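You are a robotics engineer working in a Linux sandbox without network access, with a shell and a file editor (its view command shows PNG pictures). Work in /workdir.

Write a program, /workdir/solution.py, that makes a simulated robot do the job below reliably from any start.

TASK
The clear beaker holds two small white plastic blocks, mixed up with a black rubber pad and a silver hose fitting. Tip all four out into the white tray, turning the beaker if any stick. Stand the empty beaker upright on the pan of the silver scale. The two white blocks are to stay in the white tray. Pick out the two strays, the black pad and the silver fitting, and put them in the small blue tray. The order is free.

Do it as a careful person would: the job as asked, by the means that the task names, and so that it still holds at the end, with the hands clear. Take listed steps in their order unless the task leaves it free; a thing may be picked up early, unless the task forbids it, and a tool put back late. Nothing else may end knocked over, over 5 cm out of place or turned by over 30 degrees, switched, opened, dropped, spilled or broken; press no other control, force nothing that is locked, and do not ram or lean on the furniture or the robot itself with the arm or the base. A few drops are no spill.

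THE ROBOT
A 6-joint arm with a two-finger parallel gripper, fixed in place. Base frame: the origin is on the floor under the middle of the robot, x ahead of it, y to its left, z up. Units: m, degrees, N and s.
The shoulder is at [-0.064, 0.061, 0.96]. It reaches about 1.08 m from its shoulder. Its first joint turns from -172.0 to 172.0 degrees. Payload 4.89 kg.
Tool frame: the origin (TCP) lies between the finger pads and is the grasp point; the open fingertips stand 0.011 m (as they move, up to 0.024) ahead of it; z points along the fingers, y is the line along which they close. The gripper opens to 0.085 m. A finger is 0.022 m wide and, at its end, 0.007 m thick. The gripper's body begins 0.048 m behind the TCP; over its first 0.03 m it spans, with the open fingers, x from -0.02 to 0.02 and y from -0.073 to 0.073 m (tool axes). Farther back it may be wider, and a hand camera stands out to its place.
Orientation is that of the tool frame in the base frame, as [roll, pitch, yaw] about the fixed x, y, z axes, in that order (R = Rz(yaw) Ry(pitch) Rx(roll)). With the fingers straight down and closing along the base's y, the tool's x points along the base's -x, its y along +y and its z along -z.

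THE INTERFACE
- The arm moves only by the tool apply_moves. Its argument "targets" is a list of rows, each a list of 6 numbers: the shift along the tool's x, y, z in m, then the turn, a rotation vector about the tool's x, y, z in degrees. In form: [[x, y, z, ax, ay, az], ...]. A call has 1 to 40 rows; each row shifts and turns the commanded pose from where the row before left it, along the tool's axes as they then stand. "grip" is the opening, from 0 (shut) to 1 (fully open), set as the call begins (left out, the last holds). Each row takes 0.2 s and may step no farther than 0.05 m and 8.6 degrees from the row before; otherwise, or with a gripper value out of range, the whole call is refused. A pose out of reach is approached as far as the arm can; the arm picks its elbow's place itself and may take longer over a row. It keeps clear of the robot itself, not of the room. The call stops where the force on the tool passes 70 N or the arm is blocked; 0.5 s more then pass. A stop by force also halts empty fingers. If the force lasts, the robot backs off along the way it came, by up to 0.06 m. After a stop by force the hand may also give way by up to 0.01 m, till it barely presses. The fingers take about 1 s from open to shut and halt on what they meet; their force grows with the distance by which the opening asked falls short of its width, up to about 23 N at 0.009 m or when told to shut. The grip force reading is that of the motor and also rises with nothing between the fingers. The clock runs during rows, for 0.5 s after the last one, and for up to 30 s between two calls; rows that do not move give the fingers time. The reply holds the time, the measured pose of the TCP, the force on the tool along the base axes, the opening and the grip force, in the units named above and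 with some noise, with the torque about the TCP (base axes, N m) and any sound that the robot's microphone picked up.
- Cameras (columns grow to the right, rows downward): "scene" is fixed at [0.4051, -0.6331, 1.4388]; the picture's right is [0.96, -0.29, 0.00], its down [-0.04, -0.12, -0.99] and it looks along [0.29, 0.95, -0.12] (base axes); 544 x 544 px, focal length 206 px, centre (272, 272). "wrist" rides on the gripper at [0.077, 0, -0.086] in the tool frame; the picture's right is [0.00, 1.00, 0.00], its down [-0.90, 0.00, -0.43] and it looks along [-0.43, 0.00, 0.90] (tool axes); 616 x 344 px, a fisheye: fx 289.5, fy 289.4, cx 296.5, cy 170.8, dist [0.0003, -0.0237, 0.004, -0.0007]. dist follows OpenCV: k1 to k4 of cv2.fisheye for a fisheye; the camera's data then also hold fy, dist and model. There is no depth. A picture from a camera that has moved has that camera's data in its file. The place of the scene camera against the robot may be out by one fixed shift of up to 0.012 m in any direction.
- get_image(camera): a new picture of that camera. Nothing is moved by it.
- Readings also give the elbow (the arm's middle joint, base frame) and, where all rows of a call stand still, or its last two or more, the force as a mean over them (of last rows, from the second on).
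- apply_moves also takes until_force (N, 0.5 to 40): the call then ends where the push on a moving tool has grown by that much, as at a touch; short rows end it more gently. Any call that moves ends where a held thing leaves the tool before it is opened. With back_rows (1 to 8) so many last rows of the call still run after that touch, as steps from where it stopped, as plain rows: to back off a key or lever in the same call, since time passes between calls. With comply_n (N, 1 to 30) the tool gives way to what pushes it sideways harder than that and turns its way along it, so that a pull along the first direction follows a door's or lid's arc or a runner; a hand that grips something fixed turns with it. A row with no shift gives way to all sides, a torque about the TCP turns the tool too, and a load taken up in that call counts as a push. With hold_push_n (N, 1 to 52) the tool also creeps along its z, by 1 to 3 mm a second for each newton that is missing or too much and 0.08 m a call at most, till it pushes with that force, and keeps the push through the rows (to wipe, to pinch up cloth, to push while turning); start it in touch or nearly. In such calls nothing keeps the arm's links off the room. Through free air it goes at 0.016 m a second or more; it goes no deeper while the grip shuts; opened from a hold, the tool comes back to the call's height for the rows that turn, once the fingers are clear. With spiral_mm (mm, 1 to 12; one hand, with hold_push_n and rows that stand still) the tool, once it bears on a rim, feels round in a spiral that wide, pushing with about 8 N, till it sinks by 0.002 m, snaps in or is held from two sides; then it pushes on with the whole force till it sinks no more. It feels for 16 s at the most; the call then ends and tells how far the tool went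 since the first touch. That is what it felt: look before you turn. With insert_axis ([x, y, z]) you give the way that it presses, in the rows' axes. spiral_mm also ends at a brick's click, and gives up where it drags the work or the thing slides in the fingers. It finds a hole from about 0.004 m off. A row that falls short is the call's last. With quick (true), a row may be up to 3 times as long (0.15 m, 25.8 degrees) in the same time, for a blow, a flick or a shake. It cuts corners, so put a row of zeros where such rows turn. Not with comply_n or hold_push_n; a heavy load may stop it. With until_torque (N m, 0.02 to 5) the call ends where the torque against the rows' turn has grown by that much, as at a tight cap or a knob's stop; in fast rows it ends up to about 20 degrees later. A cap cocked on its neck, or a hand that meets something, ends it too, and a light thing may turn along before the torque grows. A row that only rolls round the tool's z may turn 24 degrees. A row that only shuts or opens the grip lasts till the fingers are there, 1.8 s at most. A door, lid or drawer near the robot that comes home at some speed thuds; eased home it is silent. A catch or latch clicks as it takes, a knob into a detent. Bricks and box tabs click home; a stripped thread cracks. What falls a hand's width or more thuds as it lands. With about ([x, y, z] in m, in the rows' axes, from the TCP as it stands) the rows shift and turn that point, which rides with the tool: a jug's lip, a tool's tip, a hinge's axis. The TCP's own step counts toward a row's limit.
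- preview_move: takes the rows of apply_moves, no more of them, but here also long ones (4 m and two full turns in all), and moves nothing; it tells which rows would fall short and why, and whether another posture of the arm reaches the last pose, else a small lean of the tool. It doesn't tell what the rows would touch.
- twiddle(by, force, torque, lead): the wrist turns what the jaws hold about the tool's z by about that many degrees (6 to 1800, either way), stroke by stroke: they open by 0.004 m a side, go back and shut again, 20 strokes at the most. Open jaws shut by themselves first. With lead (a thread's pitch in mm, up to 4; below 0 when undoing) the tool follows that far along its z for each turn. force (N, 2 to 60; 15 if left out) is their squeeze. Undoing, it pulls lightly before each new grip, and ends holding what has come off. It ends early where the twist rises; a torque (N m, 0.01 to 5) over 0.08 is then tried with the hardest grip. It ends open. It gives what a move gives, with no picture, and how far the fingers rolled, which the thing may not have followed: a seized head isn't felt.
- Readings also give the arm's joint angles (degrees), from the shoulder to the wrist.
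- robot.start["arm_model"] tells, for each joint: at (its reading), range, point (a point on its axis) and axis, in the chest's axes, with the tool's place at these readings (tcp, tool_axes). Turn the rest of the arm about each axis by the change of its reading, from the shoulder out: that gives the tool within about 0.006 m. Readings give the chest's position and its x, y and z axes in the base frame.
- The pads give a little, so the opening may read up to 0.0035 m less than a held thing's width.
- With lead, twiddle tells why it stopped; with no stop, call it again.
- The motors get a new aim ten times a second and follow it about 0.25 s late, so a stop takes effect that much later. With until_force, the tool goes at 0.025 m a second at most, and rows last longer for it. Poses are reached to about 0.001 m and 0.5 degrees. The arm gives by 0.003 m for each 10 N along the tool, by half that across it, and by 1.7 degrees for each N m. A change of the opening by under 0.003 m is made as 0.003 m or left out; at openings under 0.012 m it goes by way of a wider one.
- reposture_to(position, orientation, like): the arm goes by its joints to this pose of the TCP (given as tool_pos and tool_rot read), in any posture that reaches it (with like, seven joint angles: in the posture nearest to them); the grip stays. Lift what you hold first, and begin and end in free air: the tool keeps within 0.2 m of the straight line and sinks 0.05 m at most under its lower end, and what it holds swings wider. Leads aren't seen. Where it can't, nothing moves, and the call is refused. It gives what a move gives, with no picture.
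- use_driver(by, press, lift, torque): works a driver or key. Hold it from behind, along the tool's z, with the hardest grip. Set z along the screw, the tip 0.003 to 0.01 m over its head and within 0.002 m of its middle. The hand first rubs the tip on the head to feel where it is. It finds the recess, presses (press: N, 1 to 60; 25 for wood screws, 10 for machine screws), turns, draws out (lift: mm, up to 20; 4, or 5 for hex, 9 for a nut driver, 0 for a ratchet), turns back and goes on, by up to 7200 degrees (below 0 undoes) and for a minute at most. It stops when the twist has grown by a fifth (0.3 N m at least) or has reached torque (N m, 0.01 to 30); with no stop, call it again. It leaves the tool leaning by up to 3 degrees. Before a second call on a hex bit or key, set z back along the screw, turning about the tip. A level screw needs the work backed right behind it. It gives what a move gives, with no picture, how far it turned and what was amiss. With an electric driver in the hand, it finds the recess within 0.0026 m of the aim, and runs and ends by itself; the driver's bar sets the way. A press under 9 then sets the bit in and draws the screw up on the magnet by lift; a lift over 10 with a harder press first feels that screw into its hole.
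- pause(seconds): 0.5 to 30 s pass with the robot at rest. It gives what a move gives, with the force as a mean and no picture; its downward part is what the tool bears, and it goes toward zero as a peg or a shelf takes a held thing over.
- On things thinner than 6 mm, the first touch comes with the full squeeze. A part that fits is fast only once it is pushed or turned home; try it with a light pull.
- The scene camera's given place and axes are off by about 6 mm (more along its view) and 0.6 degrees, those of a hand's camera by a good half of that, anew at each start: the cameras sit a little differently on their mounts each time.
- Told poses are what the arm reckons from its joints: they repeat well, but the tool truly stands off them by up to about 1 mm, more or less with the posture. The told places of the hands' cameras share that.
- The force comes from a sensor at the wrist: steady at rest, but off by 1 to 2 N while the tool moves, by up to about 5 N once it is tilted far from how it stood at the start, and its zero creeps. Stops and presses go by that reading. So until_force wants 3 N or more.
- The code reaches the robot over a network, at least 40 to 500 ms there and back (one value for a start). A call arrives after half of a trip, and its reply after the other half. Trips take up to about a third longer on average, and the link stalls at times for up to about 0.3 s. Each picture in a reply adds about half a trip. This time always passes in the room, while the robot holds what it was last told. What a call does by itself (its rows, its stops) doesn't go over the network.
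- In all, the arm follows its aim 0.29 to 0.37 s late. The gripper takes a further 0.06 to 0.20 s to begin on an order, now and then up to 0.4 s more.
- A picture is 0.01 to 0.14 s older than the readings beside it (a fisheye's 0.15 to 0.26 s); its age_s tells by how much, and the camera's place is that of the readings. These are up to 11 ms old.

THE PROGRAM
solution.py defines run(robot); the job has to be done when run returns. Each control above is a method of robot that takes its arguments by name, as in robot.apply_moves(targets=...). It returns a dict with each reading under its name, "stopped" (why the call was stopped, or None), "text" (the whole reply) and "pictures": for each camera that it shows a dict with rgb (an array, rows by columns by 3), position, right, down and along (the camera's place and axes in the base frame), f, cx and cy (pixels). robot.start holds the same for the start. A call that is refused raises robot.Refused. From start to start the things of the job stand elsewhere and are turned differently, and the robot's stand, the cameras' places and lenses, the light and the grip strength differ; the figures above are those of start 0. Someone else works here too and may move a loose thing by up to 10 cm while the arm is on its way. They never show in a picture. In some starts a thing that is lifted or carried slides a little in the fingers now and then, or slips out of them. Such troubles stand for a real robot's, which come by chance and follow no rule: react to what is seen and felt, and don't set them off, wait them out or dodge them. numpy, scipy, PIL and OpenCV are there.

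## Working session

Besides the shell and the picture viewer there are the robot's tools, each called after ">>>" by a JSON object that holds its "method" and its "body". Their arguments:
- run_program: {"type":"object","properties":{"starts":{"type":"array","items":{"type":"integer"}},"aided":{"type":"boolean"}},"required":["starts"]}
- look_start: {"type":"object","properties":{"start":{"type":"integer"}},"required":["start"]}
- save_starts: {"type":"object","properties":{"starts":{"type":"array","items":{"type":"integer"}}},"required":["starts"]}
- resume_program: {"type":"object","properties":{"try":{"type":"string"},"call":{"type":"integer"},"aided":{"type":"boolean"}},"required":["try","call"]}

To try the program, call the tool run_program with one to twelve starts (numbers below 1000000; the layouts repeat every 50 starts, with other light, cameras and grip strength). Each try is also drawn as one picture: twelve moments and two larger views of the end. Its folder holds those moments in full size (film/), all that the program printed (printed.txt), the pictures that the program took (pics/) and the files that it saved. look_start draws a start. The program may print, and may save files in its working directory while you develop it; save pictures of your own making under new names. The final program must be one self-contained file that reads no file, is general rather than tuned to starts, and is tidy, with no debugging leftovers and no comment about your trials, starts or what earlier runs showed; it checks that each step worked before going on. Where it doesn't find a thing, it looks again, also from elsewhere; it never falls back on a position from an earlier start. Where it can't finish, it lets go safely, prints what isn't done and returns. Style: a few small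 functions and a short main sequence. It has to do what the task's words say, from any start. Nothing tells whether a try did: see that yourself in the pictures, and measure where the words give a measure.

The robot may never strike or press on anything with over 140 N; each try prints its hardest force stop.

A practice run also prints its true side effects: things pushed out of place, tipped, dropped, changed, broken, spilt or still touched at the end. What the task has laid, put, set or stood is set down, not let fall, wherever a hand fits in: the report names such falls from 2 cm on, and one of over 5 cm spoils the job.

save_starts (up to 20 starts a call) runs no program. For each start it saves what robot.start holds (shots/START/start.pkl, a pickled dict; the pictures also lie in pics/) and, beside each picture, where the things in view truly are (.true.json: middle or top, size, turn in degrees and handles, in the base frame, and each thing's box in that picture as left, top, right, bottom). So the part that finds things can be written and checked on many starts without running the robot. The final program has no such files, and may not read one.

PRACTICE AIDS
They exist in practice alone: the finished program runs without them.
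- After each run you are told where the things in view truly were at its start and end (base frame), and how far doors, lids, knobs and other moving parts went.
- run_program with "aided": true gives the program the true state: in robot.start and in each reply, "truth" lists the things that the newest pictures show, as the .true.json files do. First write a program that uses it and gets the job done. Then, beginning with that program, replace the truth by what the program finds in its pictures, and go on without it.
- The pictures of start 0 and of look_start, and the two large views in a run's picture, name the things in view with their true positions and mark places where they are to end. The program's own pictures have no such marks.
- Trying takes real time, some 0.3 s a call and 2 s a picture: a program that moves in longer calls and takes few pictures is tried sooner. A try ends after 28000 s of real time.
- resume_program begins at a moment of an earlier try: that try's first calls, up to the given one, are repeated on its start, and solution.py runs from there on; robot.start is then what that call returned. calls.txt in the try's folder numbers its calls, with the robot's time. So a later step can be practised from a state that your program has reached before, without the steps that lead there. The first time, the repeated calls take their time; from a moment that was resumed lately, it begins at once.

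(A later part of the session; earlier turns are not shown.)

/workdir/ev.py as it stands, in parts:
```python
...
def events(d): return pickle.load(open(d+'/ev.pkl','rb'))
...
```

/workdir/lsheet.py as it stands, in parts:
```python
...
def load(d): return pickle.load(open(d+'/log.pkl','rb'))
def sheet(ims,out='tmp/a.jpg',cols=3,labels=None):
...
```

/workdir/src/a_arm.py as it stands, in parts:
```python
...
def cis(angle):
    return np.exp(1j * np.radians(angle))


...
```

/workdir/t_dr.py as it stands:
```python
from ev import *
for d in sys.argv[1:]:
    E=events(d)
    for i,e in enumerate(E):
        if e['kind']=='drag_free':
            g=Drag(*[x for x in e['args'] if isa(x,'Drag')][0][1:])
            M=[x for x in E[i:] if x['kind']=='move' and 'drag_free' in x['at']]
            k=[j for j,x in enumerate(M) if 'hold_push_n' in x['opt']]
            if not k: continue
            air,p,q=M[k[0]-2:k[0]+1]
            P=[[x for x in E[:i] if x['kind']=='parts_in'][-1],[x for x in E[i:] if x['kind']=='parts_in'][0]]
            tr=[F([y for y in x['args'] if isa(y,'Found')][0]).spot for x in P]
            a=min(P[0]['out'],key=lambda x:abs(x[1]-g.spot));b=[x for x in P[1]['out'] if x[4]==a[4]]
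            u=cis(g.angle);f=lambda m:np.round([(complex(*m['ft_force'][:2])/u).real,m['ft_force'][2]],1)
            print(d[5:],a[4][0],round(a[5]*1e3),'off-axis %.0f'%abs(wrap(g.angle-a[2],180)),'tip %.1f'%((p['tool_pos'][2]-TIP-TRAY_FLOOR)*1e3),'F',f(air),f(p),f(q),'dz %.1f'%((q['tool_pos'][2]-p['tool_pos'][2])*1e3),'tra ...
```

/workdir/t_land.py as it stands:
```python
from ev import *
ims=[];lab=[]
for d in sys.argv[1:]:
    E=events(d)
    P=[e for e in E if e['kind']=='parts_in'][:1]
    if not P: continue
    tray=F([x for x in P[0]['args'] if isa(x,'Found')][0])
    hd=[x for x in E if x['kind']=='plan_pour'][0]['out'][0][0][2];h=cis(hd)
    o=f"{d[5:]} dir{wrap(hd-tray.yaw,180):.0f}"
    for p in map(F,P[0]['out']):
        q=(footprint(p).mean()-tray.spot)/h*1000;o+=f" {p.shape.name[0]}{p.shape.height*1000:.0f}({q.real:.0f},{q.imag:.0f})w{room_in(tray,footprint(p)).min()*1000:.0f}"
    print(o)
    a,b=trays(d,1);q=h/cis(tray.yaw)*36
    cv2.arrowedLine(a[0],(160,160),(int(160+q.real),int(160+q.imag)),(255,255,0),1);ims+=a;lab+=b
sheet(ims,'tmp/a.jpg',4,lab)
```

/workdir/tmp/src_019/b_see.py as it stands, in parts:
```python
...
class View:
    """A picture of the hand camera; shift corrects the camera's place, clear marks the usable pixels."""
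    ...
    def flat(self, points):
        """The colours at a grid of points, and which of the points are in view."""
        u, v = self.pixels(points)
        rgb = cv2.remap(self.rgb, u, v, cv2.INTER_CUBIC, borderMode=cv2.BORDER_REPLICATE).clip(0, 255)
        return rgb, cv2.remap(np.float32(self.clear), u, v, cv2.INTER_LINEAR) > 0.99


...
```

>>> {"method": "run_program", "body": {"starts": [21,23,24,25,26,27,28,29]}}

```text
start 21: the program ran to its end; ended at 444 s after 165 calls; force stops 0; side effects: none; picture: runs/024_start21/film.png
truly, at the start (base frame, m): lab beaker middle [0.54, 0.147, 0.847], turned 75.0 degrees; weighing tray middle [0.849, -0.021, 0.817], turned -97.0 degrees; bench scale pan top [0.667, 0.504, 0.818], turned -45.0 degrees; guide block middle [0.543, 0.135, 0.809], turned 75.0 degrees; weighing tray top [0.849, -0.021, 0.804], turned -97.0 degrees; spacer tray middle [1.006, -0.128, 0.807], turned 45.0 degrees
truly, at the end (base frame, m): lab beaker middle [0.669, 0.502, 0.865], turned 123.0 degrees; weighing tray middle [0.848, -0.022, 0.817], turned -97.0 degrees; bench scale pan top [0.667, 0.504, 0.818], turned -45.0 degrees; guide block middle [0.816, -0.049, 0.809], turned -156.0 degrees; weighing tray top [0.848, -0.022, 0.804], turned -97.0 degrees; guide block middle [0.827, 0.009, 0.809], turned -40.0 degrees; spacer tray middle [1.006, -0.135, 0.807], turned 45.0 degrees; printer switch middle [0.779, 0.375, 0.895], turned to 60.0 degrees (shut 0.0, open 60.0); bench scale middle [0.654, 0.491, 0.809], turned -45.0 degrees; alcohol dispenser dish middle [0.757, 0.728, 0.882], slid to -0.0 (shut 0.0, open 0.012); bench scale tare button middle [0.632, 0.392, 0.819], slid to -0.0 (shut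 0.0, open 0.002); print button middle [0.814, 0.329, 0.89], slid to -0.0 (shut 0.0, open 0.004); label roll middle [0.861, 0.415, 0.833], turned 135.0 degrees; antistatic brush middle [0.873, 0.583, 0.817], turned -145.0 degrees; alcohol dispenser middle [0.757, 0.728, 0.84], turned 135.0 degrees; tester power switch middle [0.871, 0.232, 0.864], turned to 60.0 degrees (shut 0.0, open 60.0)
truly, parts that move: emergency stop button slides from 0 (shut) to 8 (open) mm: 0 at the start, 0 to 0 on the way, 0 at the end; tester power switch turns from 0 (shut) to 60 (open) degrees: 60 at the start, 60 to 60 on the way, 60 at the end; start button slides from 0 (shut) to 4 (open) mm: -0 at the start, -0 to -0 on the way, -0 at the end; reset button slides from 0 (shut) to 4 (open) mm: -0 at the start, -0 to -0 on the way, -0 at the end; mode dial turns from 0 (shut) to 120 (open) degrees: 0 at the start, 0 to 0 on the way, 0 at the end; alcohol dispenser dish slides from 0 (shut) to 12 (open) mm: -0 at the start, -0 to -0 on the way, -0 at the end; printer switch turns from 0 (shut) to 60 (open) degrees: 60 at the start, 60 to 60 on the way, 60 at the end; bench scale tare button slides from 0 (shut) to 2 (open) mm: -0 at the start, -0 to -0 on the way, -0 at the end

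start 23: the program ran to its end; ended at 324 s after 142 calls; force stops 0; side effects: none; picture: runs/024_start23/film.png
truly, at the start (base frame, m): lab beaker middle [0.677, 0.2, 0.847], turned 22.0 degrees; weighing tray middle [0.824, 0.081, 0.817], turned -53.0 degrees; bench scale pan top [0.612, 0.513, 0.818], turned -45.0 degrees; weighing tray top [0.824, 0.081, 0.804], turned -53.0 degrees; spacer tray middle [0.984, -0.051, 0.807], turned -16.0 degrees; bench scale tare button middle [0.578, 0.401, 0.819], slid to -0.0 (shut 0.0, open 0.002); printer switch middle [0.779, 0.375, 0.895], turned to 60.0 degrees (shut 0.0, open 60.0)
truly, at the end (base frame, m): lab beaker middle [0.612, 0.511, 0.865], turned 43.0 degrees; weighing tray middle [0.824, 0.082, 0.817], turned -53.0 degrees; bench scale pan top [0.612, 0.513, 0.818], turned -45.0 degrees; guide block middle [0.849, 0.054, 0.809], turned 8.0 degrees; weighing tray top [0.824, 0.082, 0.804], turned -53.0 degrees; guide block middle [0.834, 0.035, 0.812], turned -89.0 degrees; spare clamp pad middle [0.992, -0.031, 0.819], turned 159.0 degrees; spacer tray middle [0.984, -0.051, 0.807], turned -16.0 degrees; bench scale middle [0.6, 0.501, 0.809], turned -45.0 degrees; printer switch middle [0.779, 0.375, 0.895], turned to 60.0 degrees (shut 0.0, open 60.0); bench scale tare button middle [0.578, 0.401, 0.819], slid to -0.0 (shut 0.0, open 0.002); alcohol dispenser dish middle [0.757, 0.728, 0.882], slid to -0.0 (shut 0.0, open 0.012); antistatic brush middle [0.819, 0.593, 0.817], turned -145.0 degrees; print button middle [0.814, 0.329, 0.89], slid to -0.0 (shut 0.0, open 0.004); alcohol dispenser middle [0.757, 0.728, 0.84], turned 135.0 degrees; label roll middle [0.861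, 0.415, 0.833], turned 135.0 degrees
truly, parts that move: bench scale tare button slides from 0 (shut) to 2 (open) mm: -0 at the start, -0 to -0 on the way, -0 at the end; printer switch turns from 0 (shut) to 60 (open) degrees: 60 at the start, 60 to 60 on the way, 60 at the end; emergency stop button slides from 0 (shut) to 8 (open) mm: 0 at the start, 0 to 0 on the way, 0 at the end; mode dial turns from 0 (shut) to 120 (open) degrees: 0 at the start, 0 to 0 on the way, 0 at the end; tester power switch turns from 0 (shut) to 60 (open) degrees: 60 at the start, 60 to 60 on the way, 60 at the end; start button slides from 0 (shut) to 4 (open) mm: -0 at the start, -0 to -0 on the way, -0 at the end; reset button slides from 0 (shut) to 4 (open) mm: -0 at the start, -0 to -0 on the way, -0 at the end; print button slides from 0 (shut) to 4 (open) mm: -0 at the start, -0 to -0 on the way, -0 at the end

start 24: the program ran to its end; ended at 309 s after 133 calls; force stops 0; side effects: none; picture: runs/024_start24/film.png
truly, at the start (base frame, m): lab beaker middle [0.547, 0.397, 0.847], turned 70.0 degrees; weighing tray middle [0.672, 0.16, 0.817], turned -23.0 degrees; bench scale pan top [0.438, 0.763, 0.818], turned -45.0 degrees; weighing tray top [0.672, 0.16, 0.804], turned -23.0 degrees; spacer tray middle [0.906, 0.083, 0.807], turned 66.0 degrees
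truly, at the end (base frame, m): lab beaker middle [0.437, 0.756, 0.865], turned 94.0 degrees; weighing tray middle [0.672, 0.16, 0.817], turned -23.0 degrees; bench scale pan top [0.438, 0.763, 0.818], turned -45.0 degrees; weighing tray top [0.672, 0.16, 0.804], turned -23.0 degrees; spacer tray middle [0.905, 0.077, 0.807], turned 66.0 degrees; bench scale middle [0.425, 0.75, 0.809], turned -45.0 degrees; printer switch middle [0.602, 0.623, 0.895], turned to 60.0 degrees (shut 0.0, open 60.0); bench scale tare button middle [0.403, 0.651, 0.819], slid to -0.0 (shut 0.0, open 0.002); alcohol dispenser dish middle [0.58, 0.976, 0.882], slid to -0.0 (shut 0.0, open 0.012); print button middle [0.637, 0.576, 0.89], slid to -0.0 (shut 0.0, open 0.004); antistatic brush middle [0.644, 0.842, 0.817], turned -145.0 degrees; alcohol dispenser middle [0.58, 0.976, 0.84], turned 135.0 degrees; label roll middle [0.684, 0.663, 0.833], turned 135.0 degrees; tester power switch middle [0.694, 0.479, 0.864], turned to 60.0 degrees (shut 0.0, open 60.0)
truly, parts that move: start button slides from 0 (shut) to 4 (open) mm: -0 at the start, -0 to -0 on the way, -0 at the end; emergency stop button slides from 0 (shut) to 8 (open) mm: 0 at the start, 0 to 0 on the way, 0 at the end; reset button slides from 0 (shut) to 4 (open) mm: -0 at the start, -0 to -0 on the way, -0 at the end; outer toggle clamp turns from 0 (shut) to 58 (open) degrees: -0 at the start, -0 to -0 on the way, -0 at the end; mode dial turns from 0 (shut) to 120 (open) degrees: 0 at the start, 0 to 0 on the way, 0 at the end; alcohol dispenser dish slides from 0 (shut) to 12 (open) mm: -0 at the start, -0 to -0 on the way, -0 at the end; tester power switch turns from 0 (shut) to 60 (open) degrees: 60 at the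 start, 60 to 60 on the way, 60 at the end; bench scale tare button slides from 0 (shut) to 2 (open) mm: -0 at the start, -0 to -0 on the way, -0 at the end

start 25: the program ran to its end; ended at 337 s after 134 calls; force stops 0; side effects: none; picture: runs/024_start25/film.png
truly, at the start (base frame, m): lab beaker middle [0.526, 0.252, 0.847], turned -160.0 degrees; weighing tray middle [0.749, 0.118, 0.817], turned 70.0 degrees; bench scale pan top [0.658, 0.629, 0.818], turned -45.0 degrees; weighing tray top [0.749, 0.118, 0.804], turned 70.0 degrees; spacer tray middle [0.941, -0.005, 0.807], turned -102.0 degrees
truly, at the end (base frame, m): lab beaker middle [0.657, 0.626, 0.865], turned -127.0 degrees; weighing tray middle [0.75, 0.118, 0.817], turned 71.0 degrees; bench scale pan top [0.658, 0.629, 0.818], turned -45.0 degrees; guide block middle [0.73, 0.152, 0.809], turned -61.0 degrees; weighing tray top [0.75, 0.118, 0.804], turned 71.0 degrees; spacer tray middle [0.941, -0.011, 0.807], turned -101.0 degrees; bench scale middle [0.645, 0.617, 0.809], turned -45.0 degrees; alcohol dispenser dish middle [0.757, 0.799, 0.882], slid to -0.0 (shut 0.0, open 0.012); printer switch middle [0.779, 0.446, 0.895], turned to 60.0 degrees (shut 0.0, open 60.0); bench scale tare button middle [0.623, 0.517, 0.819], slid to -0.0 (shut 0.0, open 0.002); alcohol dispenser middle [0.757, 0.799, 0.84], turned 135.0 degrees; print button middle [0.814, 0.4, 0.89], slid to -0.0 (shut 0.0, open 0.004); antistatic brush middle [0.864, 0.709, 0.817], turned -145.0 degrees; label roll middle [0.861, 0.486, 0.833], turned 135.0 degrees
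truly, parts that move: reset button slides from 0 (shut) to 4 (open) mm: -0 at the start, -0 to -0 on the way, -0 at the end; emergency stop button slides from 0 (shut) to 8 (open) mm: 0 at the start, 0 to 0 on the way, 0 at the end; mode dial turns from 0 (shut) to 120 (open) degrees: 0 at the start, 0 to 0 on the way, 0 at the end; tester power switch turns from 0 (shut) to 60 (open) degrees: 60 at the start, 60 to 60 on the way, 60 at the end; print button slides from 0 (shut) to 4 (open) mm: -0 at the start, -0 to -0 on the way, -0 at the end; start button slides from 0 (shut) to 4 (open) mm: -0 at the start, -0 to -0 on the way, -0 at the end; alcohol dispenser dish slides from 0 (shut) to 12 (open) mm: -0 at the start, -0 to -0 on the way, -0 at the end; bench scale tare button slides from 0 (shut) to 2 (open) mm: -0 at the start, -0 to -0 on the way, -0 at the end

start 26: the program ran to its end; ended at 682 s after 305 calls; force stops 0; side effects: none; picture: runs/024_start26/film.png
truly, at the start (base frame, m): lab beaker middle [0.446, 0.308, 0.847], turned -65.0 degrees; weighing tray middle [0.813, 0.151, 0.817], turned -47.0 degrees; bench scale pan top [0.634, 0.608, 0.818], turned -45.0 degrees; guide block middle [0.436, 0.316, 0.809], turned -65.0 degrees; weighing tray top [0.813, 0.151, 0.804], turned -47.0 degrees; guide block middle [0.46, 0.318, 0.809], turned -65.0 degrees; spare clamp pad middle [0.468, 0.302, 0.819], turned -65.0 degrees; spacer tray middle [1.003, -0.075, 0.807], turned 176.0 degrees; hose fitting middle [0.445, 0.293, 0.815], turned -65.0 degrees
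truly, at the end (base frame, m): lab beaker middle [0.634, 0.606, 0.865], turned -33.0 degrees; weighing tray middle [0.813, 0.15, 0.817], turned -47.0 degrees; bench scale pan top [0.634, 0.608, 0.818], turned -45.0 degrees; guide block middle [0.814, 0.09, 0.809], turned 34.0 degrees; weighing tray top [0.813, 0.15, 0.804], turned -47.0 degrees; guide block middle [0.82, 0.143, 0.813], turned -94.0 degrees; spacer tray middle [1.002, -0.077, 0.807], turned 176.0 degrees; bench scale middle [0.621, 0.595, 0.809], turned -45.0 degrees; alcohol dispenser dish middle [0.792, 0.764, 0.882], slid to -0.0 (shut 0.0, open 0.012); bench scale tare button middle [0.599, 0.496, 0.819], slid to -0.0 (shut 0.0, open 0.002); printer switch middle [0.814, 0.411, 0.895], turned to 60.0 degrees (shut 0.0, open 60.0); alcohol dispenser middle [0.792, 0.764, 0.84], turned 135.0 degrees; antistatic brush middle [0.84, 0.687, 0.817], turned -145.0 degrees; print button middle [0.849, 0.364, 0.89], slid to -0.0 (shut 0.0, open 0.004); label roll middle [0.896, 0.45, 0.833], turned 135.0 degrees
truly, parts that move: start button slides from 0 (shut) to 4 (open) mm: -0 at the start, -0 to -0 on the way, -0 at the end; reset button slides from 0 (shut) to 4 (open) mm: -0 at the start, -0 to -0 on the way, -0 at the end; emergency stop button slides from 0 (shut) to 8 (open) mm: 0 at the start, 0 to 0 on the way, 0 at the end; mode dial turns from 0 (shut) to 120 (open) degrees: 0 at the start, 0 to 0 on the way, 0 at the end; tester power switch turns from 0 (shut) to 60 (open) degrees: 60 at the start, 60 to 60 on the way, 60 at the end; alcohol dispenser dish slides from 0 (shut) to 12 (open) mm: -0 at the start, -0 to -0 on the way, -0 at the end; bench scale tare button slides from 0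 (shut) to 2 (open) mm: -0 at the start, -0 to -0 on the way, -0 at the end; printer switch turns from 0 (shut) to 60 (open) degrees: 60 at the start, 60 to 60 on the way, 60 at the end
trouble: the fingers did not get down between the parts
trouble: the fingers did not close on one part alone
trouble: the fingers did not close on one part alone

start 27: the program ran to its end; ended at 538 s after 230 calls; force stops 0; side effects: none; picture: runs/024_start27/film.png
truly, at the start (base frame, m): lab beaker middle [0.595, 0.099, 0.847], turned -90.0 degrees; weighing tray middle [0.73, 0.004, 0.817], turned -75.0 degrees; bench scale pan top [0.56, 0.54, 0.818], turned -45.0 degrees; weighing tray top [0.73, 0.004, 0.804], turned -75.0 degrees; spacer tray middle [0.938, -0.17, 0.807], turned -109.0 degrees; printer switch middle [0.672, 0.411, 0.895], turned to 60.0 degrees (shut 0.0, open 60.0); print button middle [0.708, 0.364, 0.89], slid to -0.0 (shut 0.0, open 0.004); bench scale tare button middle [0.525, 0.428, 0.819], slid to -0.0 (shut 0.0, open 0.002); tester power switch middle [0.765, 0.267, 0.864], turned to 60.0 degrees (shut 0.0, open 60.0); bench scale middle [0.547, 0.528, 0.809], turned -45.0 degrees; mode dial middle [0.813, 0.219, 0.864], turned to 0.0 degrees (shut 0.0, open 120.0); label roll middle [0.754, 0.45, 0.833], turned 135.0 degrees
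truly, at the end (base frame, m): lab beaker middle [0.557, 0.533, 0.865], turned -41.0 degrees; weighing tray middle [0.73, 0.004, 0.817], turned -75.0 degrees; bench scale pan top [0.56, 0.54, 0.818], turned -45.0 degrees; weighing tray top [0.73, 0.004, 0.804], turned -75.0 degrees; guide block middle [0.708, 0.007, 0.809], turned -102.0 degrees; spacer tray middle [0.937, -0.174, 0.807], turned -110.0 degrees; printer switch middle [0.672, 0.411, 0.895], turned to 60.0 degrees (shut 0.0, open 60.0); bench scale middle [0.547, 0.528, 0.809], turned -45.0 degrees; bench scale tare button middle [0.525, 0.428, 0.819], slid to -0.0 (shut 0.0, open 0.002); print button middle [0.708, 0.364, 0.89], slid to -0.0 (shut 0.0, open 0.004); alcohol dispenser dish middle [0.651, 0.764, 0.882], slid to -0.0 (shut 0.0, open 0.012); label roll middle [0.754, 0.45, 0.833], turned 135.0 degrees; antistatic brush middle [0.767, 0.619, 0.817], turned -145.0 degrees; alcohol dispenser middle [0.651, 0.764, 0.84], turned 135.0 degrees; tester power switch middle [0.765, 0.267, 0.864], turned to 60.0 degrees (shut 0.0, open 60.0)
truly, parts that move: printer switch turns from 0 (shut) to 60 (open) degrees: 60 at the start, 60 to 60 on the way, 60 at the end; print button slides from 0 (shut) to 4 (open) mm: -0 at the start, -0 to -0 on the way, -0 at the end; bench scale tare button slides from 0 (shut) to 2 (open) mm: -0 at the start, -0 to -0 on the way, -0 at the end; tester power switch turns from 0 (shut) to 60 (open) degrees: 60 at the start, 60 to 60 on the way, 60 at the end; mode dial turns from 0 (shut) to 120 (open) degrees: 0 at the start, 0 to 0 on the way, 0 at the end; emergency stop button slides from 0 (shut) to 8 (open) mm: 0 at the start, 0 to 0 on the way, 0 at the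 end; start button slides from 0 (shut) to 4 (open) mm: -0 at the start, -0 to -0 on the way, -0 at the end; reset button slides from 0 (shut) to 4 (open) mm: -0 at the start, -0 to -0 on the way, -0 at the end
trouble: stopped in row 39: the held thing left the tool; the commanded pose is now the measured on

start 28: the program ran to its end; ended at 357 s after 133 calls; force stops 0; side effects: none; picture: runs/024_start28/film.png
truly, at the start (base frame, m): lab beaker middle [0.695, 0.249, 0.847], turned -98.0 degrees; weighing tray middle [0.779, 0.037, 0.817], turned -148.0 degrees; bench scale pan top [0.561, 0.603, 0.818], turned -45.0 degrees; weighing tray top [0.779, 0.037, 0.804], turned -148.0 degrees; spacer tray middle [0.902, -0.152, 0.807], turned 63.0 degrees
truly, at the end (base frame, m): lab beaker middle [0.56, 0.595, 0.865], turned -71.0 degrees; weighing tray middle [0.778, 0.037, 0.817], turned -148.0 degrees; bench scale pan top [0.561, 0.603, 0.818], turned -45.0 degrees; weighing tray top [0.778, 0.037, 0.804], turned -148.0 degrees; spacer tray middle [0.894, -0.158, 0.807], turned 68.0 degrees; bench scale middle [0.548, 0.59, 0.809], turned -45.0 degrees; printer switch middle [0.743, 0.482, 0.895], turned to 60.0 degrees (shut 0.0, open 60.0); bench scale tare button middle [0.526, 0.491, 0.819], slid to -0.0 (shut 0.0, open 0.002); print button middle [0.779, 0.435, 0.89], slid to -0.0 (shut 0.0, open 0.004); alcohol dispenser dish middle [0.721, 0.834, 0.882], slid to -0.0 (shut 0.0, open 0.012); antistatic brush middle [0.767, 0.682, 0.817], turned -145.0 degrees; label roll middle [0.825, 0.521, 0.833], turned 135.0 degrees; alcohol dispenser middle [0.721, 0.834, 0.84], turned 135.0 degrees; tester power switch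 middle [0.836, 0.338, 0.864], turned to 60.0 degrees (shut 0.0, open 60.0)
truly, parts that move: bench scale tare button slides from 0 (shut) to 2 (open) mm: -0 at the start, -0 to -0 on the way, -0 at the end; emergency stop button slides from 0 (shut) to 8 (open) mm: 0 at the start, 0 to 0 on the way, 0 at the end; start button slides from 0 (shut) to 4 (open) mm: -0 at the start, -0 to -0 on the way, -0 at the end; reset button slides from 0 (shut) to 4 (open) mm: -0 at the start, -0 to -0 on the way, -0 at the end; alcohol dispenser dish slides from 0 (shut) to 12 (open) mm: -0 at the start, -0 to -0 on the way, -0 at the end; tester power switch turns from 0 (shut) to 60 (open) degrees: 60 at the start, 60 to 60 on the way, 60 at the end; printer switch turns from 0 (shut) to 60 (open) degrees: 60 at the start, 60 to 60 on the way, 60 at the end; print button slides from 0 (shut) to 4 (open) mm: -0 at the start, -0 to -0 on the way, -0 at the end

start 29: the program ran to its end; ended at 424 s after 173 calls; force stops 0; side effects: none; picture: runs/024_start29/film.png
truly, at the start (base frame, m): lab beaker middle [0.577, 0.062, 0.847], turned -65.0 degrees; weighing tray middle [0.782, -0.048, 0.817], turned -76.0 degrees; bench scale pan top [0.615, 0.485, 0.818], turned -45.0 degrees; weighing tray top [0.782, -0.048, 0.804], turned -76.0 degrees; spacer tray middle [0.979, -0.216, 0.807], turned 66.0 degrees; bench scale tare button middle [0.581, 0.373, 0.819], slid to -0.0 (shut 0.0, open 0.002); printer switch middle [0.708, 0.375, 0.895], turned to 60.0 degrees (shut 0.0, open 60.0)
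truly, at the end (base frame, m): lab beaker middle [0.616, 0.486, 0.865], turned -19.0 degrees; weighing tray middle [0.782, -0.048, 0.817], turned -75.0 degrees; bench scale pan top [0.615, 0.485, 0.818], turned -45.0 degrees; weighing tray top [0.782, -0.048, 0.804], turned -75.0 degrees; guide block middle [0.743, -0.03, 0.809], turned 43.0 degrees; spacer tray middle [0.979, -0.218, 0.807], turned 66.0 degrees; printer switch middle [0.708, 0.375, 0.895], turned to 60.0 degrees (shut 0.0, open 60.0); bench scale middle [0.602, 0.472, 0.809], turned -45.0 degrees; print button middle [0.743, 0.329, 0.89], slid to -0.0 (shut 0.0, open 0.004); bench scale tare button middle [0.581, 0.373, 0.819], slid to -0.0 (shut 0.0, open 0.002); label roll middle [0.79, 0.415, 0.833], turned 135.0 degrees; alcohol dispenser dish middle [0.686, 0.728, 0.882], slid to -0.0 (shut 0.0, open 0.012); antistatic brush middle [0.822, 0.564, 0.817], turned -145.0 degrees; alcohol dispenser middle [0.686, 0.728, 0.84], turned 135.0 degrees; tester power switch middle [0.8, 0.232, 0.864], turned to 60.0 degrees (shut 0.0, open 60.0); mode dial middle [0.849, 0.184, 0.864], turned to 0.0 degrees (shut 0.0, open 120.0)
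truly, parts that move: bench scale tare button slides from 0 (shut) to 2 (open) mm: -0 at the start, -0 to -0 on the way, -0 at the end; printer switch turns from 0 (shut) to 60 (open) degrees: 60 at the start, 60 to 60 on the way, 60 at the end; print button slides from 0 (shut) to 4 (open) mm: -0 at the start, -0 to -0 on the way, -0 at the end; emergency stop button slides from 0 (shut) to 8 (open) mm: 0 at the start, 0 to 0 on the way, 0 at the end; start button slides from 0 (shut) to 4 (open) mm: -0 at the start, -0 to -0 on the way, -0 at the end; reset button slides from 0 (shut) to 4 (open) mm: -0 at the start, -0 to -0 on the way, -0 at the end; mode dial turns from 0 (shut) to 120 (open) degrees: 0 at the start, 0 to 0 on the way, 0 at the end; alcohol dispenser dish slides from 0 (shut) to 12 (open) mm: -0 at the start, -0 to -0 on the way, -0 at the end
```

```bash
cd /workdir && cat > t_end.py <<'E'
from ev import *
ims=[];lab=[]
for d in sys.argv[1:]:
    E=events(d);L=load(d);cal=[e for e in E if e['kind']=='calibrate'][0]['out'];row=[]
    for name,z,nx,ny,c in(('white tray',.812,100,90,.00075),('blue tray',.809,50,90,.00065),('beaker',.818,90,90,.0016)):
        m=[e for e in E if e['kind']=='match' and e['name']==name and e['nviews']==1 and e['out']][-1];v=View(L[m['pic']]['pic'],*cal)
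        s=m['out'][0][0]+(np.arange(-nx,nx)[None]+1j*np.arange(-ny,ny)[:,None])*c*cis(m['out'][0][1])
        row.append(np.uint8(v.flat(np.dstack([s.real,s.imag,np.full(s.shape,z)]))[0]))
    ims.append(np.ascontiguousarray(np.hstack(row)));lab.append(d[5:])
sheet(ims,'tmp/b.jpg',3,lab)
E
python t_end.py runs/024_*; python ev.py x runs/024_start2{1,6,7,9} | grep -v "stand_beaker/feel" | sed 's/stopped in row.*//; s/sort_strays\///; s/{.until_force.: 4}//' | cut -c1-230; python t_land.py runs/024_* ; python t_dr.py runs/024_*; python ev.py p runs/024_start2{6,1} >/dev/null
```

```text
== runs/024_start21
  is_on_pan True;
  parts pic19 fitting7:0.85 pad6:0.70 block10:0.98 block10:0.97;
  parts pic20 fitting7:0.87 pad6:0.71 block10:0.98 block10:0.97;  move_aside block merit4.9 w16 o25 ;  pick block merit4.9 w16 o25 15.8;
  parts pic21 fitting7:0.87 pad6:0.79 block10:0.98 block10:0.97;  move_aside block merit3.4 w16 o25 ;  pick block merit3.4 w16 o25 15.8;
  parts pic22 fitting7:0.88 pad6:0.78 block10:0.97 block10:0.97;  pick pad merit4.8 w3 o12 5.0;  covered_in 0;   #121 t349 move_to_blue/set_down/feel/follow  z0.8343 w5.0 f[-0.9  0.5  0.3] 
  covered_in 215;
  parts pic25 fitting7:0.92 block10:0.97 block10:0.96;  pick fitting merit5.0 w15 o24 15.8;  covered_in 218;  covered_in 515;
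  parts pic28 block10:0.97 block10:0.97;  is_on_pan True;
== runs/024_start26
  is_on_pan True;
  parts pic19 fitting7:0.94 pad9:0.70 block10:0.97;
  parts pic20 fitting7:0.94 pad9:0.70 block10:0.97;
  parts pic21 fitting7:0.94 pad9:0.70 block10:0.97;
  is_on_pan True;
  parts pic31 fitting7:0.93 pad9:0.70 block10:0.97;
  parts pic32 fitting7:0.93 pad9:0.70 block10:0.97;
  parts pic33 fitting7:0.93 pad9:0.70 block10:0.97;
  parts pic34 fitting7:0.93 pad9:0.70 block10:0.97;  pick pad merit5.5 w14 o23 Trouble the fingers did not get down between the parts;   #136 t328 move_to_blue/pick/lower/feel/follow  z0.8458 w23.2 f[-0.1  0.2  1.4] 
  trouble the fingers did not get down between the parts;  covered_in 0;
  parts pic36 fitting7:0.92 pad9:0.69 block10:0.96;
  parts pic37 fitting7:0.92 pad9:0.69 block10:0.96;
  parts pic38 fitting7:0.92 pad9:0.69 block10:0.96;
  parts pic39 fitting7:0.92 pad9:0.69 block10:0.96;  pick fitting merit5.0 w15 o24 16.0;  covered_in 0;  covered_in 303;
  parts pic42 pad9:0.70 block10:0.96;
  parts pic43 pad9:0.70 block10:0.96;
  parts pic44 pad9:0.70 block10:0.96;
  parts pic45 pad9:0.70 block10:0.96;  drag_free drag ;   #191 t446 drag_free/lower/feel/follow  z0.8582 w0.0 f[ 0.1 -0.2  1.7] 

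  parts pic46 pad9:0.71 block10:0.96;
  parts pic47 pad9:0.71 block10:0.96;
  parts pic48 pad9:0.71 block10:0.96;
  parts pic49 pad9:0.71 block10:0.96;  pick pad merit5.5 w14 o23 Trouble the fingers did not close on one part alone;  trouble the fingers did not close on one part alone;  covered_in 305;
  parts pic51 pad9:0.71 block10:0.96;
  parts pic52 pad9:0.71 block10:0.96;
  parts pic53 pad9:0.71 block10:0.96;
  parts pic54 pad9:0.71 block10:0.96;  pick pad merit5.5 w14 o23 Trouble the fingers did not close on one part alone;  trouble the fingers did not close on one part alone;  covered_in 303;
  parts pic56 pad9:0.71 block10:0.97;
  parts pic57 pad9:0.71 block10:0.97;
  parts pic58 pad9:0.71 block10:0.97;
  parts pic59 pad9:0.71 block10:0.97;  drag_free drag ;   #259 t600 drag_free/lower/feel/follow  z0.8583 w0.0 f[-0.8  0.2  0.8] 

  parts pic60 pad6:0.95 block10:0.96 block17:0.94;  pick pad merit5.5 w14 o23 14.0;  covered_in 299;   #276 t649 move_to_blue/set_down/feel/follow  z0.8364 w14.0 f[-0.7 -1.   1.2] 
  covered_in 505;
  parts pic63 block10:0.96 block17:0.94;  is_on_pan True;
== runs/024_start27
  is_on_pan True;
  parts pic19 fitting7:0.83 pad6:0.93 block10:0.97 block17:0.81;
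  parts pic20 fitting7:0.80 pad6:0.92 block10:0.96 block10:0.83;  pick fitting merit2.7 w16 o25 16.0;   #86 t225 move_to_blue/locate/look/travel/go/follow {} z0.8744 w0.0 f[0.9 1.3 0.7] 
  trouble 
  parts pic30 pad6:0.95 block10:0.97 block10:0.92;
  parts pic31 pad6:0.95 block10:0.97 block10:0.92;
  parts pic32 pad6:0.95 block10:0.97 block10:0.92;
  parts pic33 pad6:0.95 block10:0.97 block10:0.92;  move_aside block merit4.3 w18 o27 ;  pick block merit4.3 w18 o27 18.0;
  parts pic34 pad6:0.95 block10:0.97 block10:0.92;
  parts pic35 pad6:0.95 block10:0.97 block10:0.92;
  parts pic36 pad6:0.95 block10:0.97 block10:0.92;
  parts pic37 pad6:0.95 block10:0.97 block10:0.92;  pick pad merit3.2 w16 o25 15.0;  covered_in 0;  covered_in 226;
  parts pic40 block10:0.97 block10:0.94;
  parts pic41 block10:0.97 block10:0.94;
  parts pic42 block10:0.97 block10:0.94;
  parts pic43 block10:0.97 block10:0.94;  find_lost ('Found', np.complex128(0.9026589938991934-0.05485100177983121j), np.float64(140.20492482080374), np.float64(0.620562098778129), 'fitting', 0.007);  is_on_bench True;  pick fitti
  parts pic50 block10:0.96 block10:0.96;  is_on_pan True;
== runs/024_start29
  is_on_pan True;
  parts pic19 fitting7:0.89 pad6:0.92 block10:0.96 block17:0.84;
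  parts pic20 fitting7:0.89 pad6:0.92 block10:0.97 block17:0.82;  pick fitting merit4.5 w15 o24 16.1;  covered_in 0;  covered_in 276;
  parts pic23 pad6:0.91 block10:0.97 block17:0.82;  move_aside block merit3.9 w16 o25 ;  pick block merit3.9 w16 o25 16.1;
  parts pic24 pad6:0.93 block10:0.97 block17:0.82;  drag_free drag ;   #120 t299 drag_free/lower/feel/follow  z0.8441 w0.0 f[-1.2  0.1  0.9] 

  parts pic25 pad6:0.93 block10:0.97 block10:0.97;  move_aside block merit3.5 w16 o25 ;  pick block merit3.5 w16 o25 16.1;
  parts pic26 pad6:0.94 block10:0.97 block10:0.96;  pick pad merit5.5 w14 o23 14.0;  covered_in 268;   #153 t391 move_to_blue/set_down/feel/follow  z0.8364 w14.0 f[-0.9 -0.3  0.4] 
  covered_in 463;
  parts pic29 block10:0.97 block10:0.96;  is_on_pan True;
024_start21 dir7 f7(23,22)w19 p6(8,12)w34 b10(17,-22)w24 b10(-14,32)w14
024_start23 dir-22 f7(-57,8)w4 p9(6,-3)w44 b10(33,17)w18 b17(47,-3)w14
024_start24 dir-23 f7(-25,23)w12 p6(10,-3)w37 b10(51,-26)w0 b17(21,-27)w14
024_start25 dir52 f7(34,-36)w3 p9(33,1)w22 b10(26,37)w1 b10(-40,2)w14
024_start26 dir-22 f7(26,-8)w30 p9(-23,-0)w37 b10(56,-20)w6
024_start27 dir15 f7(12,-12)w36 p6(-2,-4)w32 b10(8,27)w17 b17(-13,-19)w25
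024_start28 dir77 f7(4,-50)w3 p6(28,-11)w14 b17(-33,7)w16 b10(47,-3)w1
024_start29 dir5 f7(4,-18)w26 p6(14,22)w15 b10(-11,27)w18 b17(26,20)w25
024_start23 f 7 off-axis 90 tip 14.3 F [0.6 0. ] [-0.2  1.3] [-0.3  0.3] dz 0.0 tray 0 part (16-0j)
024_start26 p 9 off-axis 68 tip 30.7 F [-0.4  0.4] [0.2 1.7] [-1.4  2.8] dz -0.2 tray 0 part (26-2j)
024_start26 p 9 off-axis 0 tip 30.8 F [0.6 0.4] [0.8 0.8] [-0.   2.2] dz 0.3 tray -0 part (36+8j)
024_start29 p 6 off-axis 90 tip 16.6 F [-0.1 -0.2] [-0.1  0.9] [-1.  -0.5] dz -3.6 tray 0 part (11-5j)
```

View /workdir/tmp/b.jpg

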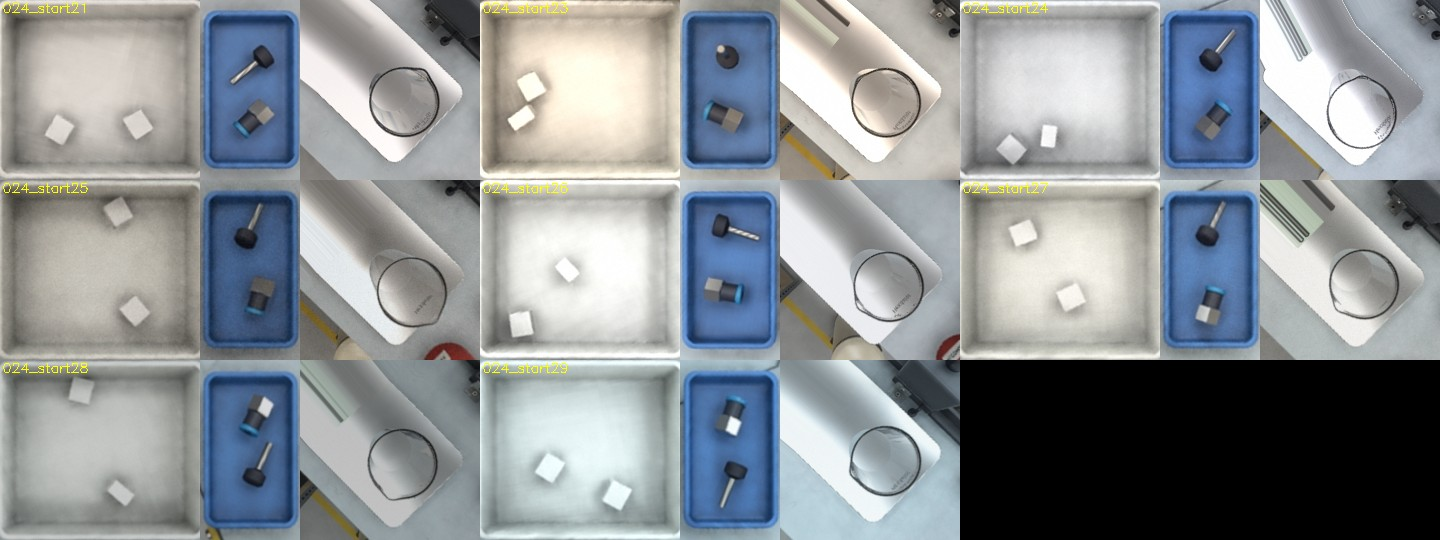

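View /workdir/tmp/a.jpg

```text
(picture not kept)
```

```bash
cd /workdir && wc -l src/*.py && cat src/a_arm.py src/b_see.py
```

```text
  138 src/a_arm.py
   64 src/b_see.py
  149 src/c_shapes.py
  145 src/d_parts.py
  103 src/e_eye.py
  132 src/f_beaker.py
  149 src/g_strays.py
   31 src/h_main.py
  911 total
"""Tip a beaker out into the white tray, stand it on the scale and move the two strays to the blue tray.

Spots on the bench are complex numbers x + iy in the base frame; lengths are in m, angles in degrees.
"""
from collections import Counter, namedtuple

import cv2
import numpy as np
from scipy import ndimage, optimize
from scipy.spatial.transform import Rotation

BENCH = 0.8
PAN = BENCH + 0.018
TRAY_FLOOR = BENCH + 0.004
OPEN = 0.085
CAMERA = (0.0768, 0, -0.0859)

# The tool leans from straight down toward its heading; at roll 0 the camera trails behind it.
Pose = namedtuple("Pose", "spot z heading lean roll", defaults=(0, 0))


class Trouble(Exception):
    """A step did not work."""


def cis(angle):
    return np.exp(1j * np.radians(angle))


def wrap(angle, period=360):
    return (angle + period / 2) % period - period / 2


def frame(pose):
    turn = Rotation.from_euler("ZYZ", [pose.heading, 180 - pose.lean, pose.roll], degrees=True)
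    return np.array([pose.spot.real, pose.spot.imag, pose.z]), turn


def placing(point, pose):
    """The tool pose that brings a point of the tool frame, not the TCP, to the pose's place."""
    x, y, z = frame(pose)[1].apply(point)
    return pose._replace(spot=pose.spot - complex(x, y), z=pose.z - z)


def raised(pose, height, shift=0):
    return pose._replace(spot=pose.spot + shift, z=pose.z + height)


# ---------------------------------------------------------------- moving

class Arm:
    def __init__(self, robot):
        self.robot, self.reading = robot, robot.start
        self.column = complex(*robot.start["arm_model"]["point"][0][:2])
        self.shoulder = robot.start["chest position"][2]
        (x, y, z), joints = robot.start["tool_pos"], robot.start["joint angles"]
        heading = self.bearing(complex(x, y))
        self.pose = Pose(complex(x, y), z, heading, 0, heading + joints[-1] - joints[0])

    @property
    def width(self):
        return self.reading["width"]

    @property
    def has_beaker(self):
        return 0.05 < self.width < 0.08

    def measured(self):
        return np.array(self.reading["tool_pos"]), Rotation.from_euler("xyz", self.reading["tool_rot"], degrees=True)

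    def bearing(self, spot):
        return np.angle(spot - self.column, deg=True)

    def radius(self, spot):
        return abs(spot - self.column)

    def least_lean(self, poses):
        """The first of these poses at which the arm is not stretched straight."""
        for pose in poses:
            wrist = placing((0, 0, 0.242), pose)
            if np.hypot(self.radius(wrist.spot) - 0.1, wrist.z - self.shoulder) < 0.8:
                return pose
        raise Trouble("it is out of reach")

    def path(self, poses, pace):
        """Small steps through the poses, on arcs round the robot's column."""
        def polar(pose):
            return np.array([self.radius(pose.spot), self.bearing(pose.spot), *pose[1:]])
        steps = [self.pose]
        for pose in poses:
            a, b = polar(steps[-1]), polar(pose)
            d = abs(b - a)
            length = np.linalg.norm([d[0], max(a[0], b[0]) * np.radians(d[1]), d[2]])
            count = int(max(length / 0.04, d[3:].sum() / 7.5) / pace) + 1
            steps += [Pose(self.column + r * cis(t), *rest) for r, t, *rest in np.linspace(a, b, count + 1)[1:]]
        return steps

    def rows(self, steps):
        frames = [self.measured(), *map(frame, steps)]
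        return [[*r.inv().apply(q - p).tolist(), *(r.inv() * s).as_rotvec(degrees=True).tolist()]
                for (p, r), (q, s) in zip(frames, frames[1:])]

    def reaches(self, poses):
        return "every row is in reach" in self.robot.preview_move(targets=self.rows(self.path(poses, 4))[:40])["text"]

    def follow(self, steps, **options):
        """Runs the steps and tells whether the tool got to the last one."""
        rows = self.rows(steps)
        for first in range(0, len(rows), 40):
            self.reading = self.robot.apply_moves(targets=rows[first:first + 40], **options)
            if self.reading["stopped"]:
                break
        position, turn = self.measured()
        misses = [np.linalg.norm(p - position) + 0.3 * (turn.inv() * r).magnitude() for p, r in map(frame, steps)]
        arrived = not self.reading["stopped"] and misses[-1] < 0.015
        nearest = steps[int(np.argmin(misses))]
        self.pose = steps[-1] if arrived else nearest._replace(spot=complex(*position[:2]), z=position[2])
        return arrived

    def go(self, *poses, pace=1.0):
        if not self.follow(self.path(poses, pace)):
            raise Trouble(self.reading["stopped"] or "the arm fell short")

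    def feel(self, *poses, pace=0.07):
        """Creeps through the poses; False if a touch ended the move."""
        return self.follow(self.path(poses, pace), until_force=4)

    def travel(self, pose, height=None):
        """Up to a clear height, across and down; a small part is carried just over the white tray's rim."""
        height = height or BENCH + (0.072 if self.width < 0.05 else 0.17)
        self.go(*(p._replace(z=max(p.z, height)) for p in (self.pose, pose)), pose)

    def grip(self, width):
        self.reading = self.robot.apply_moves(targets=[[0] * 6], grip=float(np.clip(width / OPEN, 0, 1)))

    def picture(self):
        self.reading = self.robot.apply_moves(targets=[[0] * 6])
        return self.robot.get_image(camera="wrist")["pictures"]["wrist"]


# ---------------------------------------------------------------- seeing

def smooth(image, sigma):
    return cv2.GaussianBlur(image, (0, 0), sigma)


def disc(radius):
    size = 2 * round(radius) + 1
    return cv2.getStructuringElement(cv2.MORPH_ELLIPSE, (size, size))


class View:
    """A picture of the hand camera; shift corrects the camera's place, clear marks the usable pixels."""

    def __init__(self, picture, shift, clear=None):
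        self.lens, self.rgb, self.clear = picture, picture["rgb"].astype(np.float32), clear
        self.axes = np.array([picture["right"], picture["down"], picture["along"]])
        self.origin = np.array(picture["position"]) + shift @ self.axes

    def pixels(self, points):
        x, y, z = np.moveaxis((points - self.origin) @ self.axes.T, -1, 0)
        r = np.hypot(x, y) + 1e-9
        angle = np.arctan2(r, z)
        scale = angle * np.polyval([*self.lens["dist"][::-1], 1], np.minimum(angle, 1.5) ** 2) / r
        return np.float32([self.lens["cx"] + self.lens["f"] * scale * x, self.lens["cy"] + self.lens["fy"] * scale * y])

    def flat(self, points):
        """The colours at a grid of points, and which of the points are in view."""
        u, v = self.pixels(points)
        rgb = cv2.remap(self.rgb, u, v, cv2.INTER_CUBIC, borderMode=cv2.BORDER_REPLICATE).clip(0, 255)
        return rgb, cv2.remap(np.float32(self.clear), u, v, cv2.INTER_LINEAR) > 0.99


def finger_mask(light):
    dark = ndimage.binary_opening(light < 0.6 * np.median(light[150:190, 150:450]), iterations=2)
    labels = ndimage.label(dark)[0]
    return ndimage.binary_fill_holes(dark & np.isin(labels, labels[-1]))


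def fingertip(light, mask, columns):
    """The pixel of a fingertip's inner corner; the columns run outward over that finger."""
    def fall(profile):
        drops = np.maximum(-np.diff(profile), 0) ** 2 + 1e-9
        return np.average(np.arange(len(drops)) + 0.5, weights=drops)
    light, mask = light[:, columns], mask[:, columns]
    top = np.argmax(mask.sum(1) >= 8)
    row = top - 5 + fall(light[top - 5:top + 6, np.flatnonzero(mask[top + 1])[2:-2]].mean(1))
    rows = np.arange(top + 4, top + 22)
    inner = [k - 4 + fall(light[r, k - 4:k + 5]) for r, k in zip(rows, np.argmax(mask[rows], 1))]
    return columns[0] + (columns[1] - columns[0]) * np.polyval(np.polyfit(rows, inner, 1), row), row


def calibrate(pictures, position, turn):
    """The camera's shift on its mount and its free pixels, from the open fingers in these pictures."""
    light = smooth(np.float32(np.max([p["rgb"].mean(2) for p in pictures], 0)), 0.7)
    mask = finger_mask(light)
    middle = round(pictures[-1]["cx"])
    seen = np.transpose([fingertip(light, mask, middle + side * np.arange(60, 140)) for side in (-1, 1)])
    tips = position + turn.apply([[0.009, -OPEN / 2, 0.011], [0.009, OPEN / 2, 0.011]])
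    fit = optimize.least_squares(lambda s: np.float64(View(pictures[-1], s - 0.1).pixels(tips) - seen).ravel(),
                                 np.full(3, 0.1), diff_step=1e-3)
    return fit.x - 0.1, ~ndimage.binary_dilation(mask, iterations=3)
```

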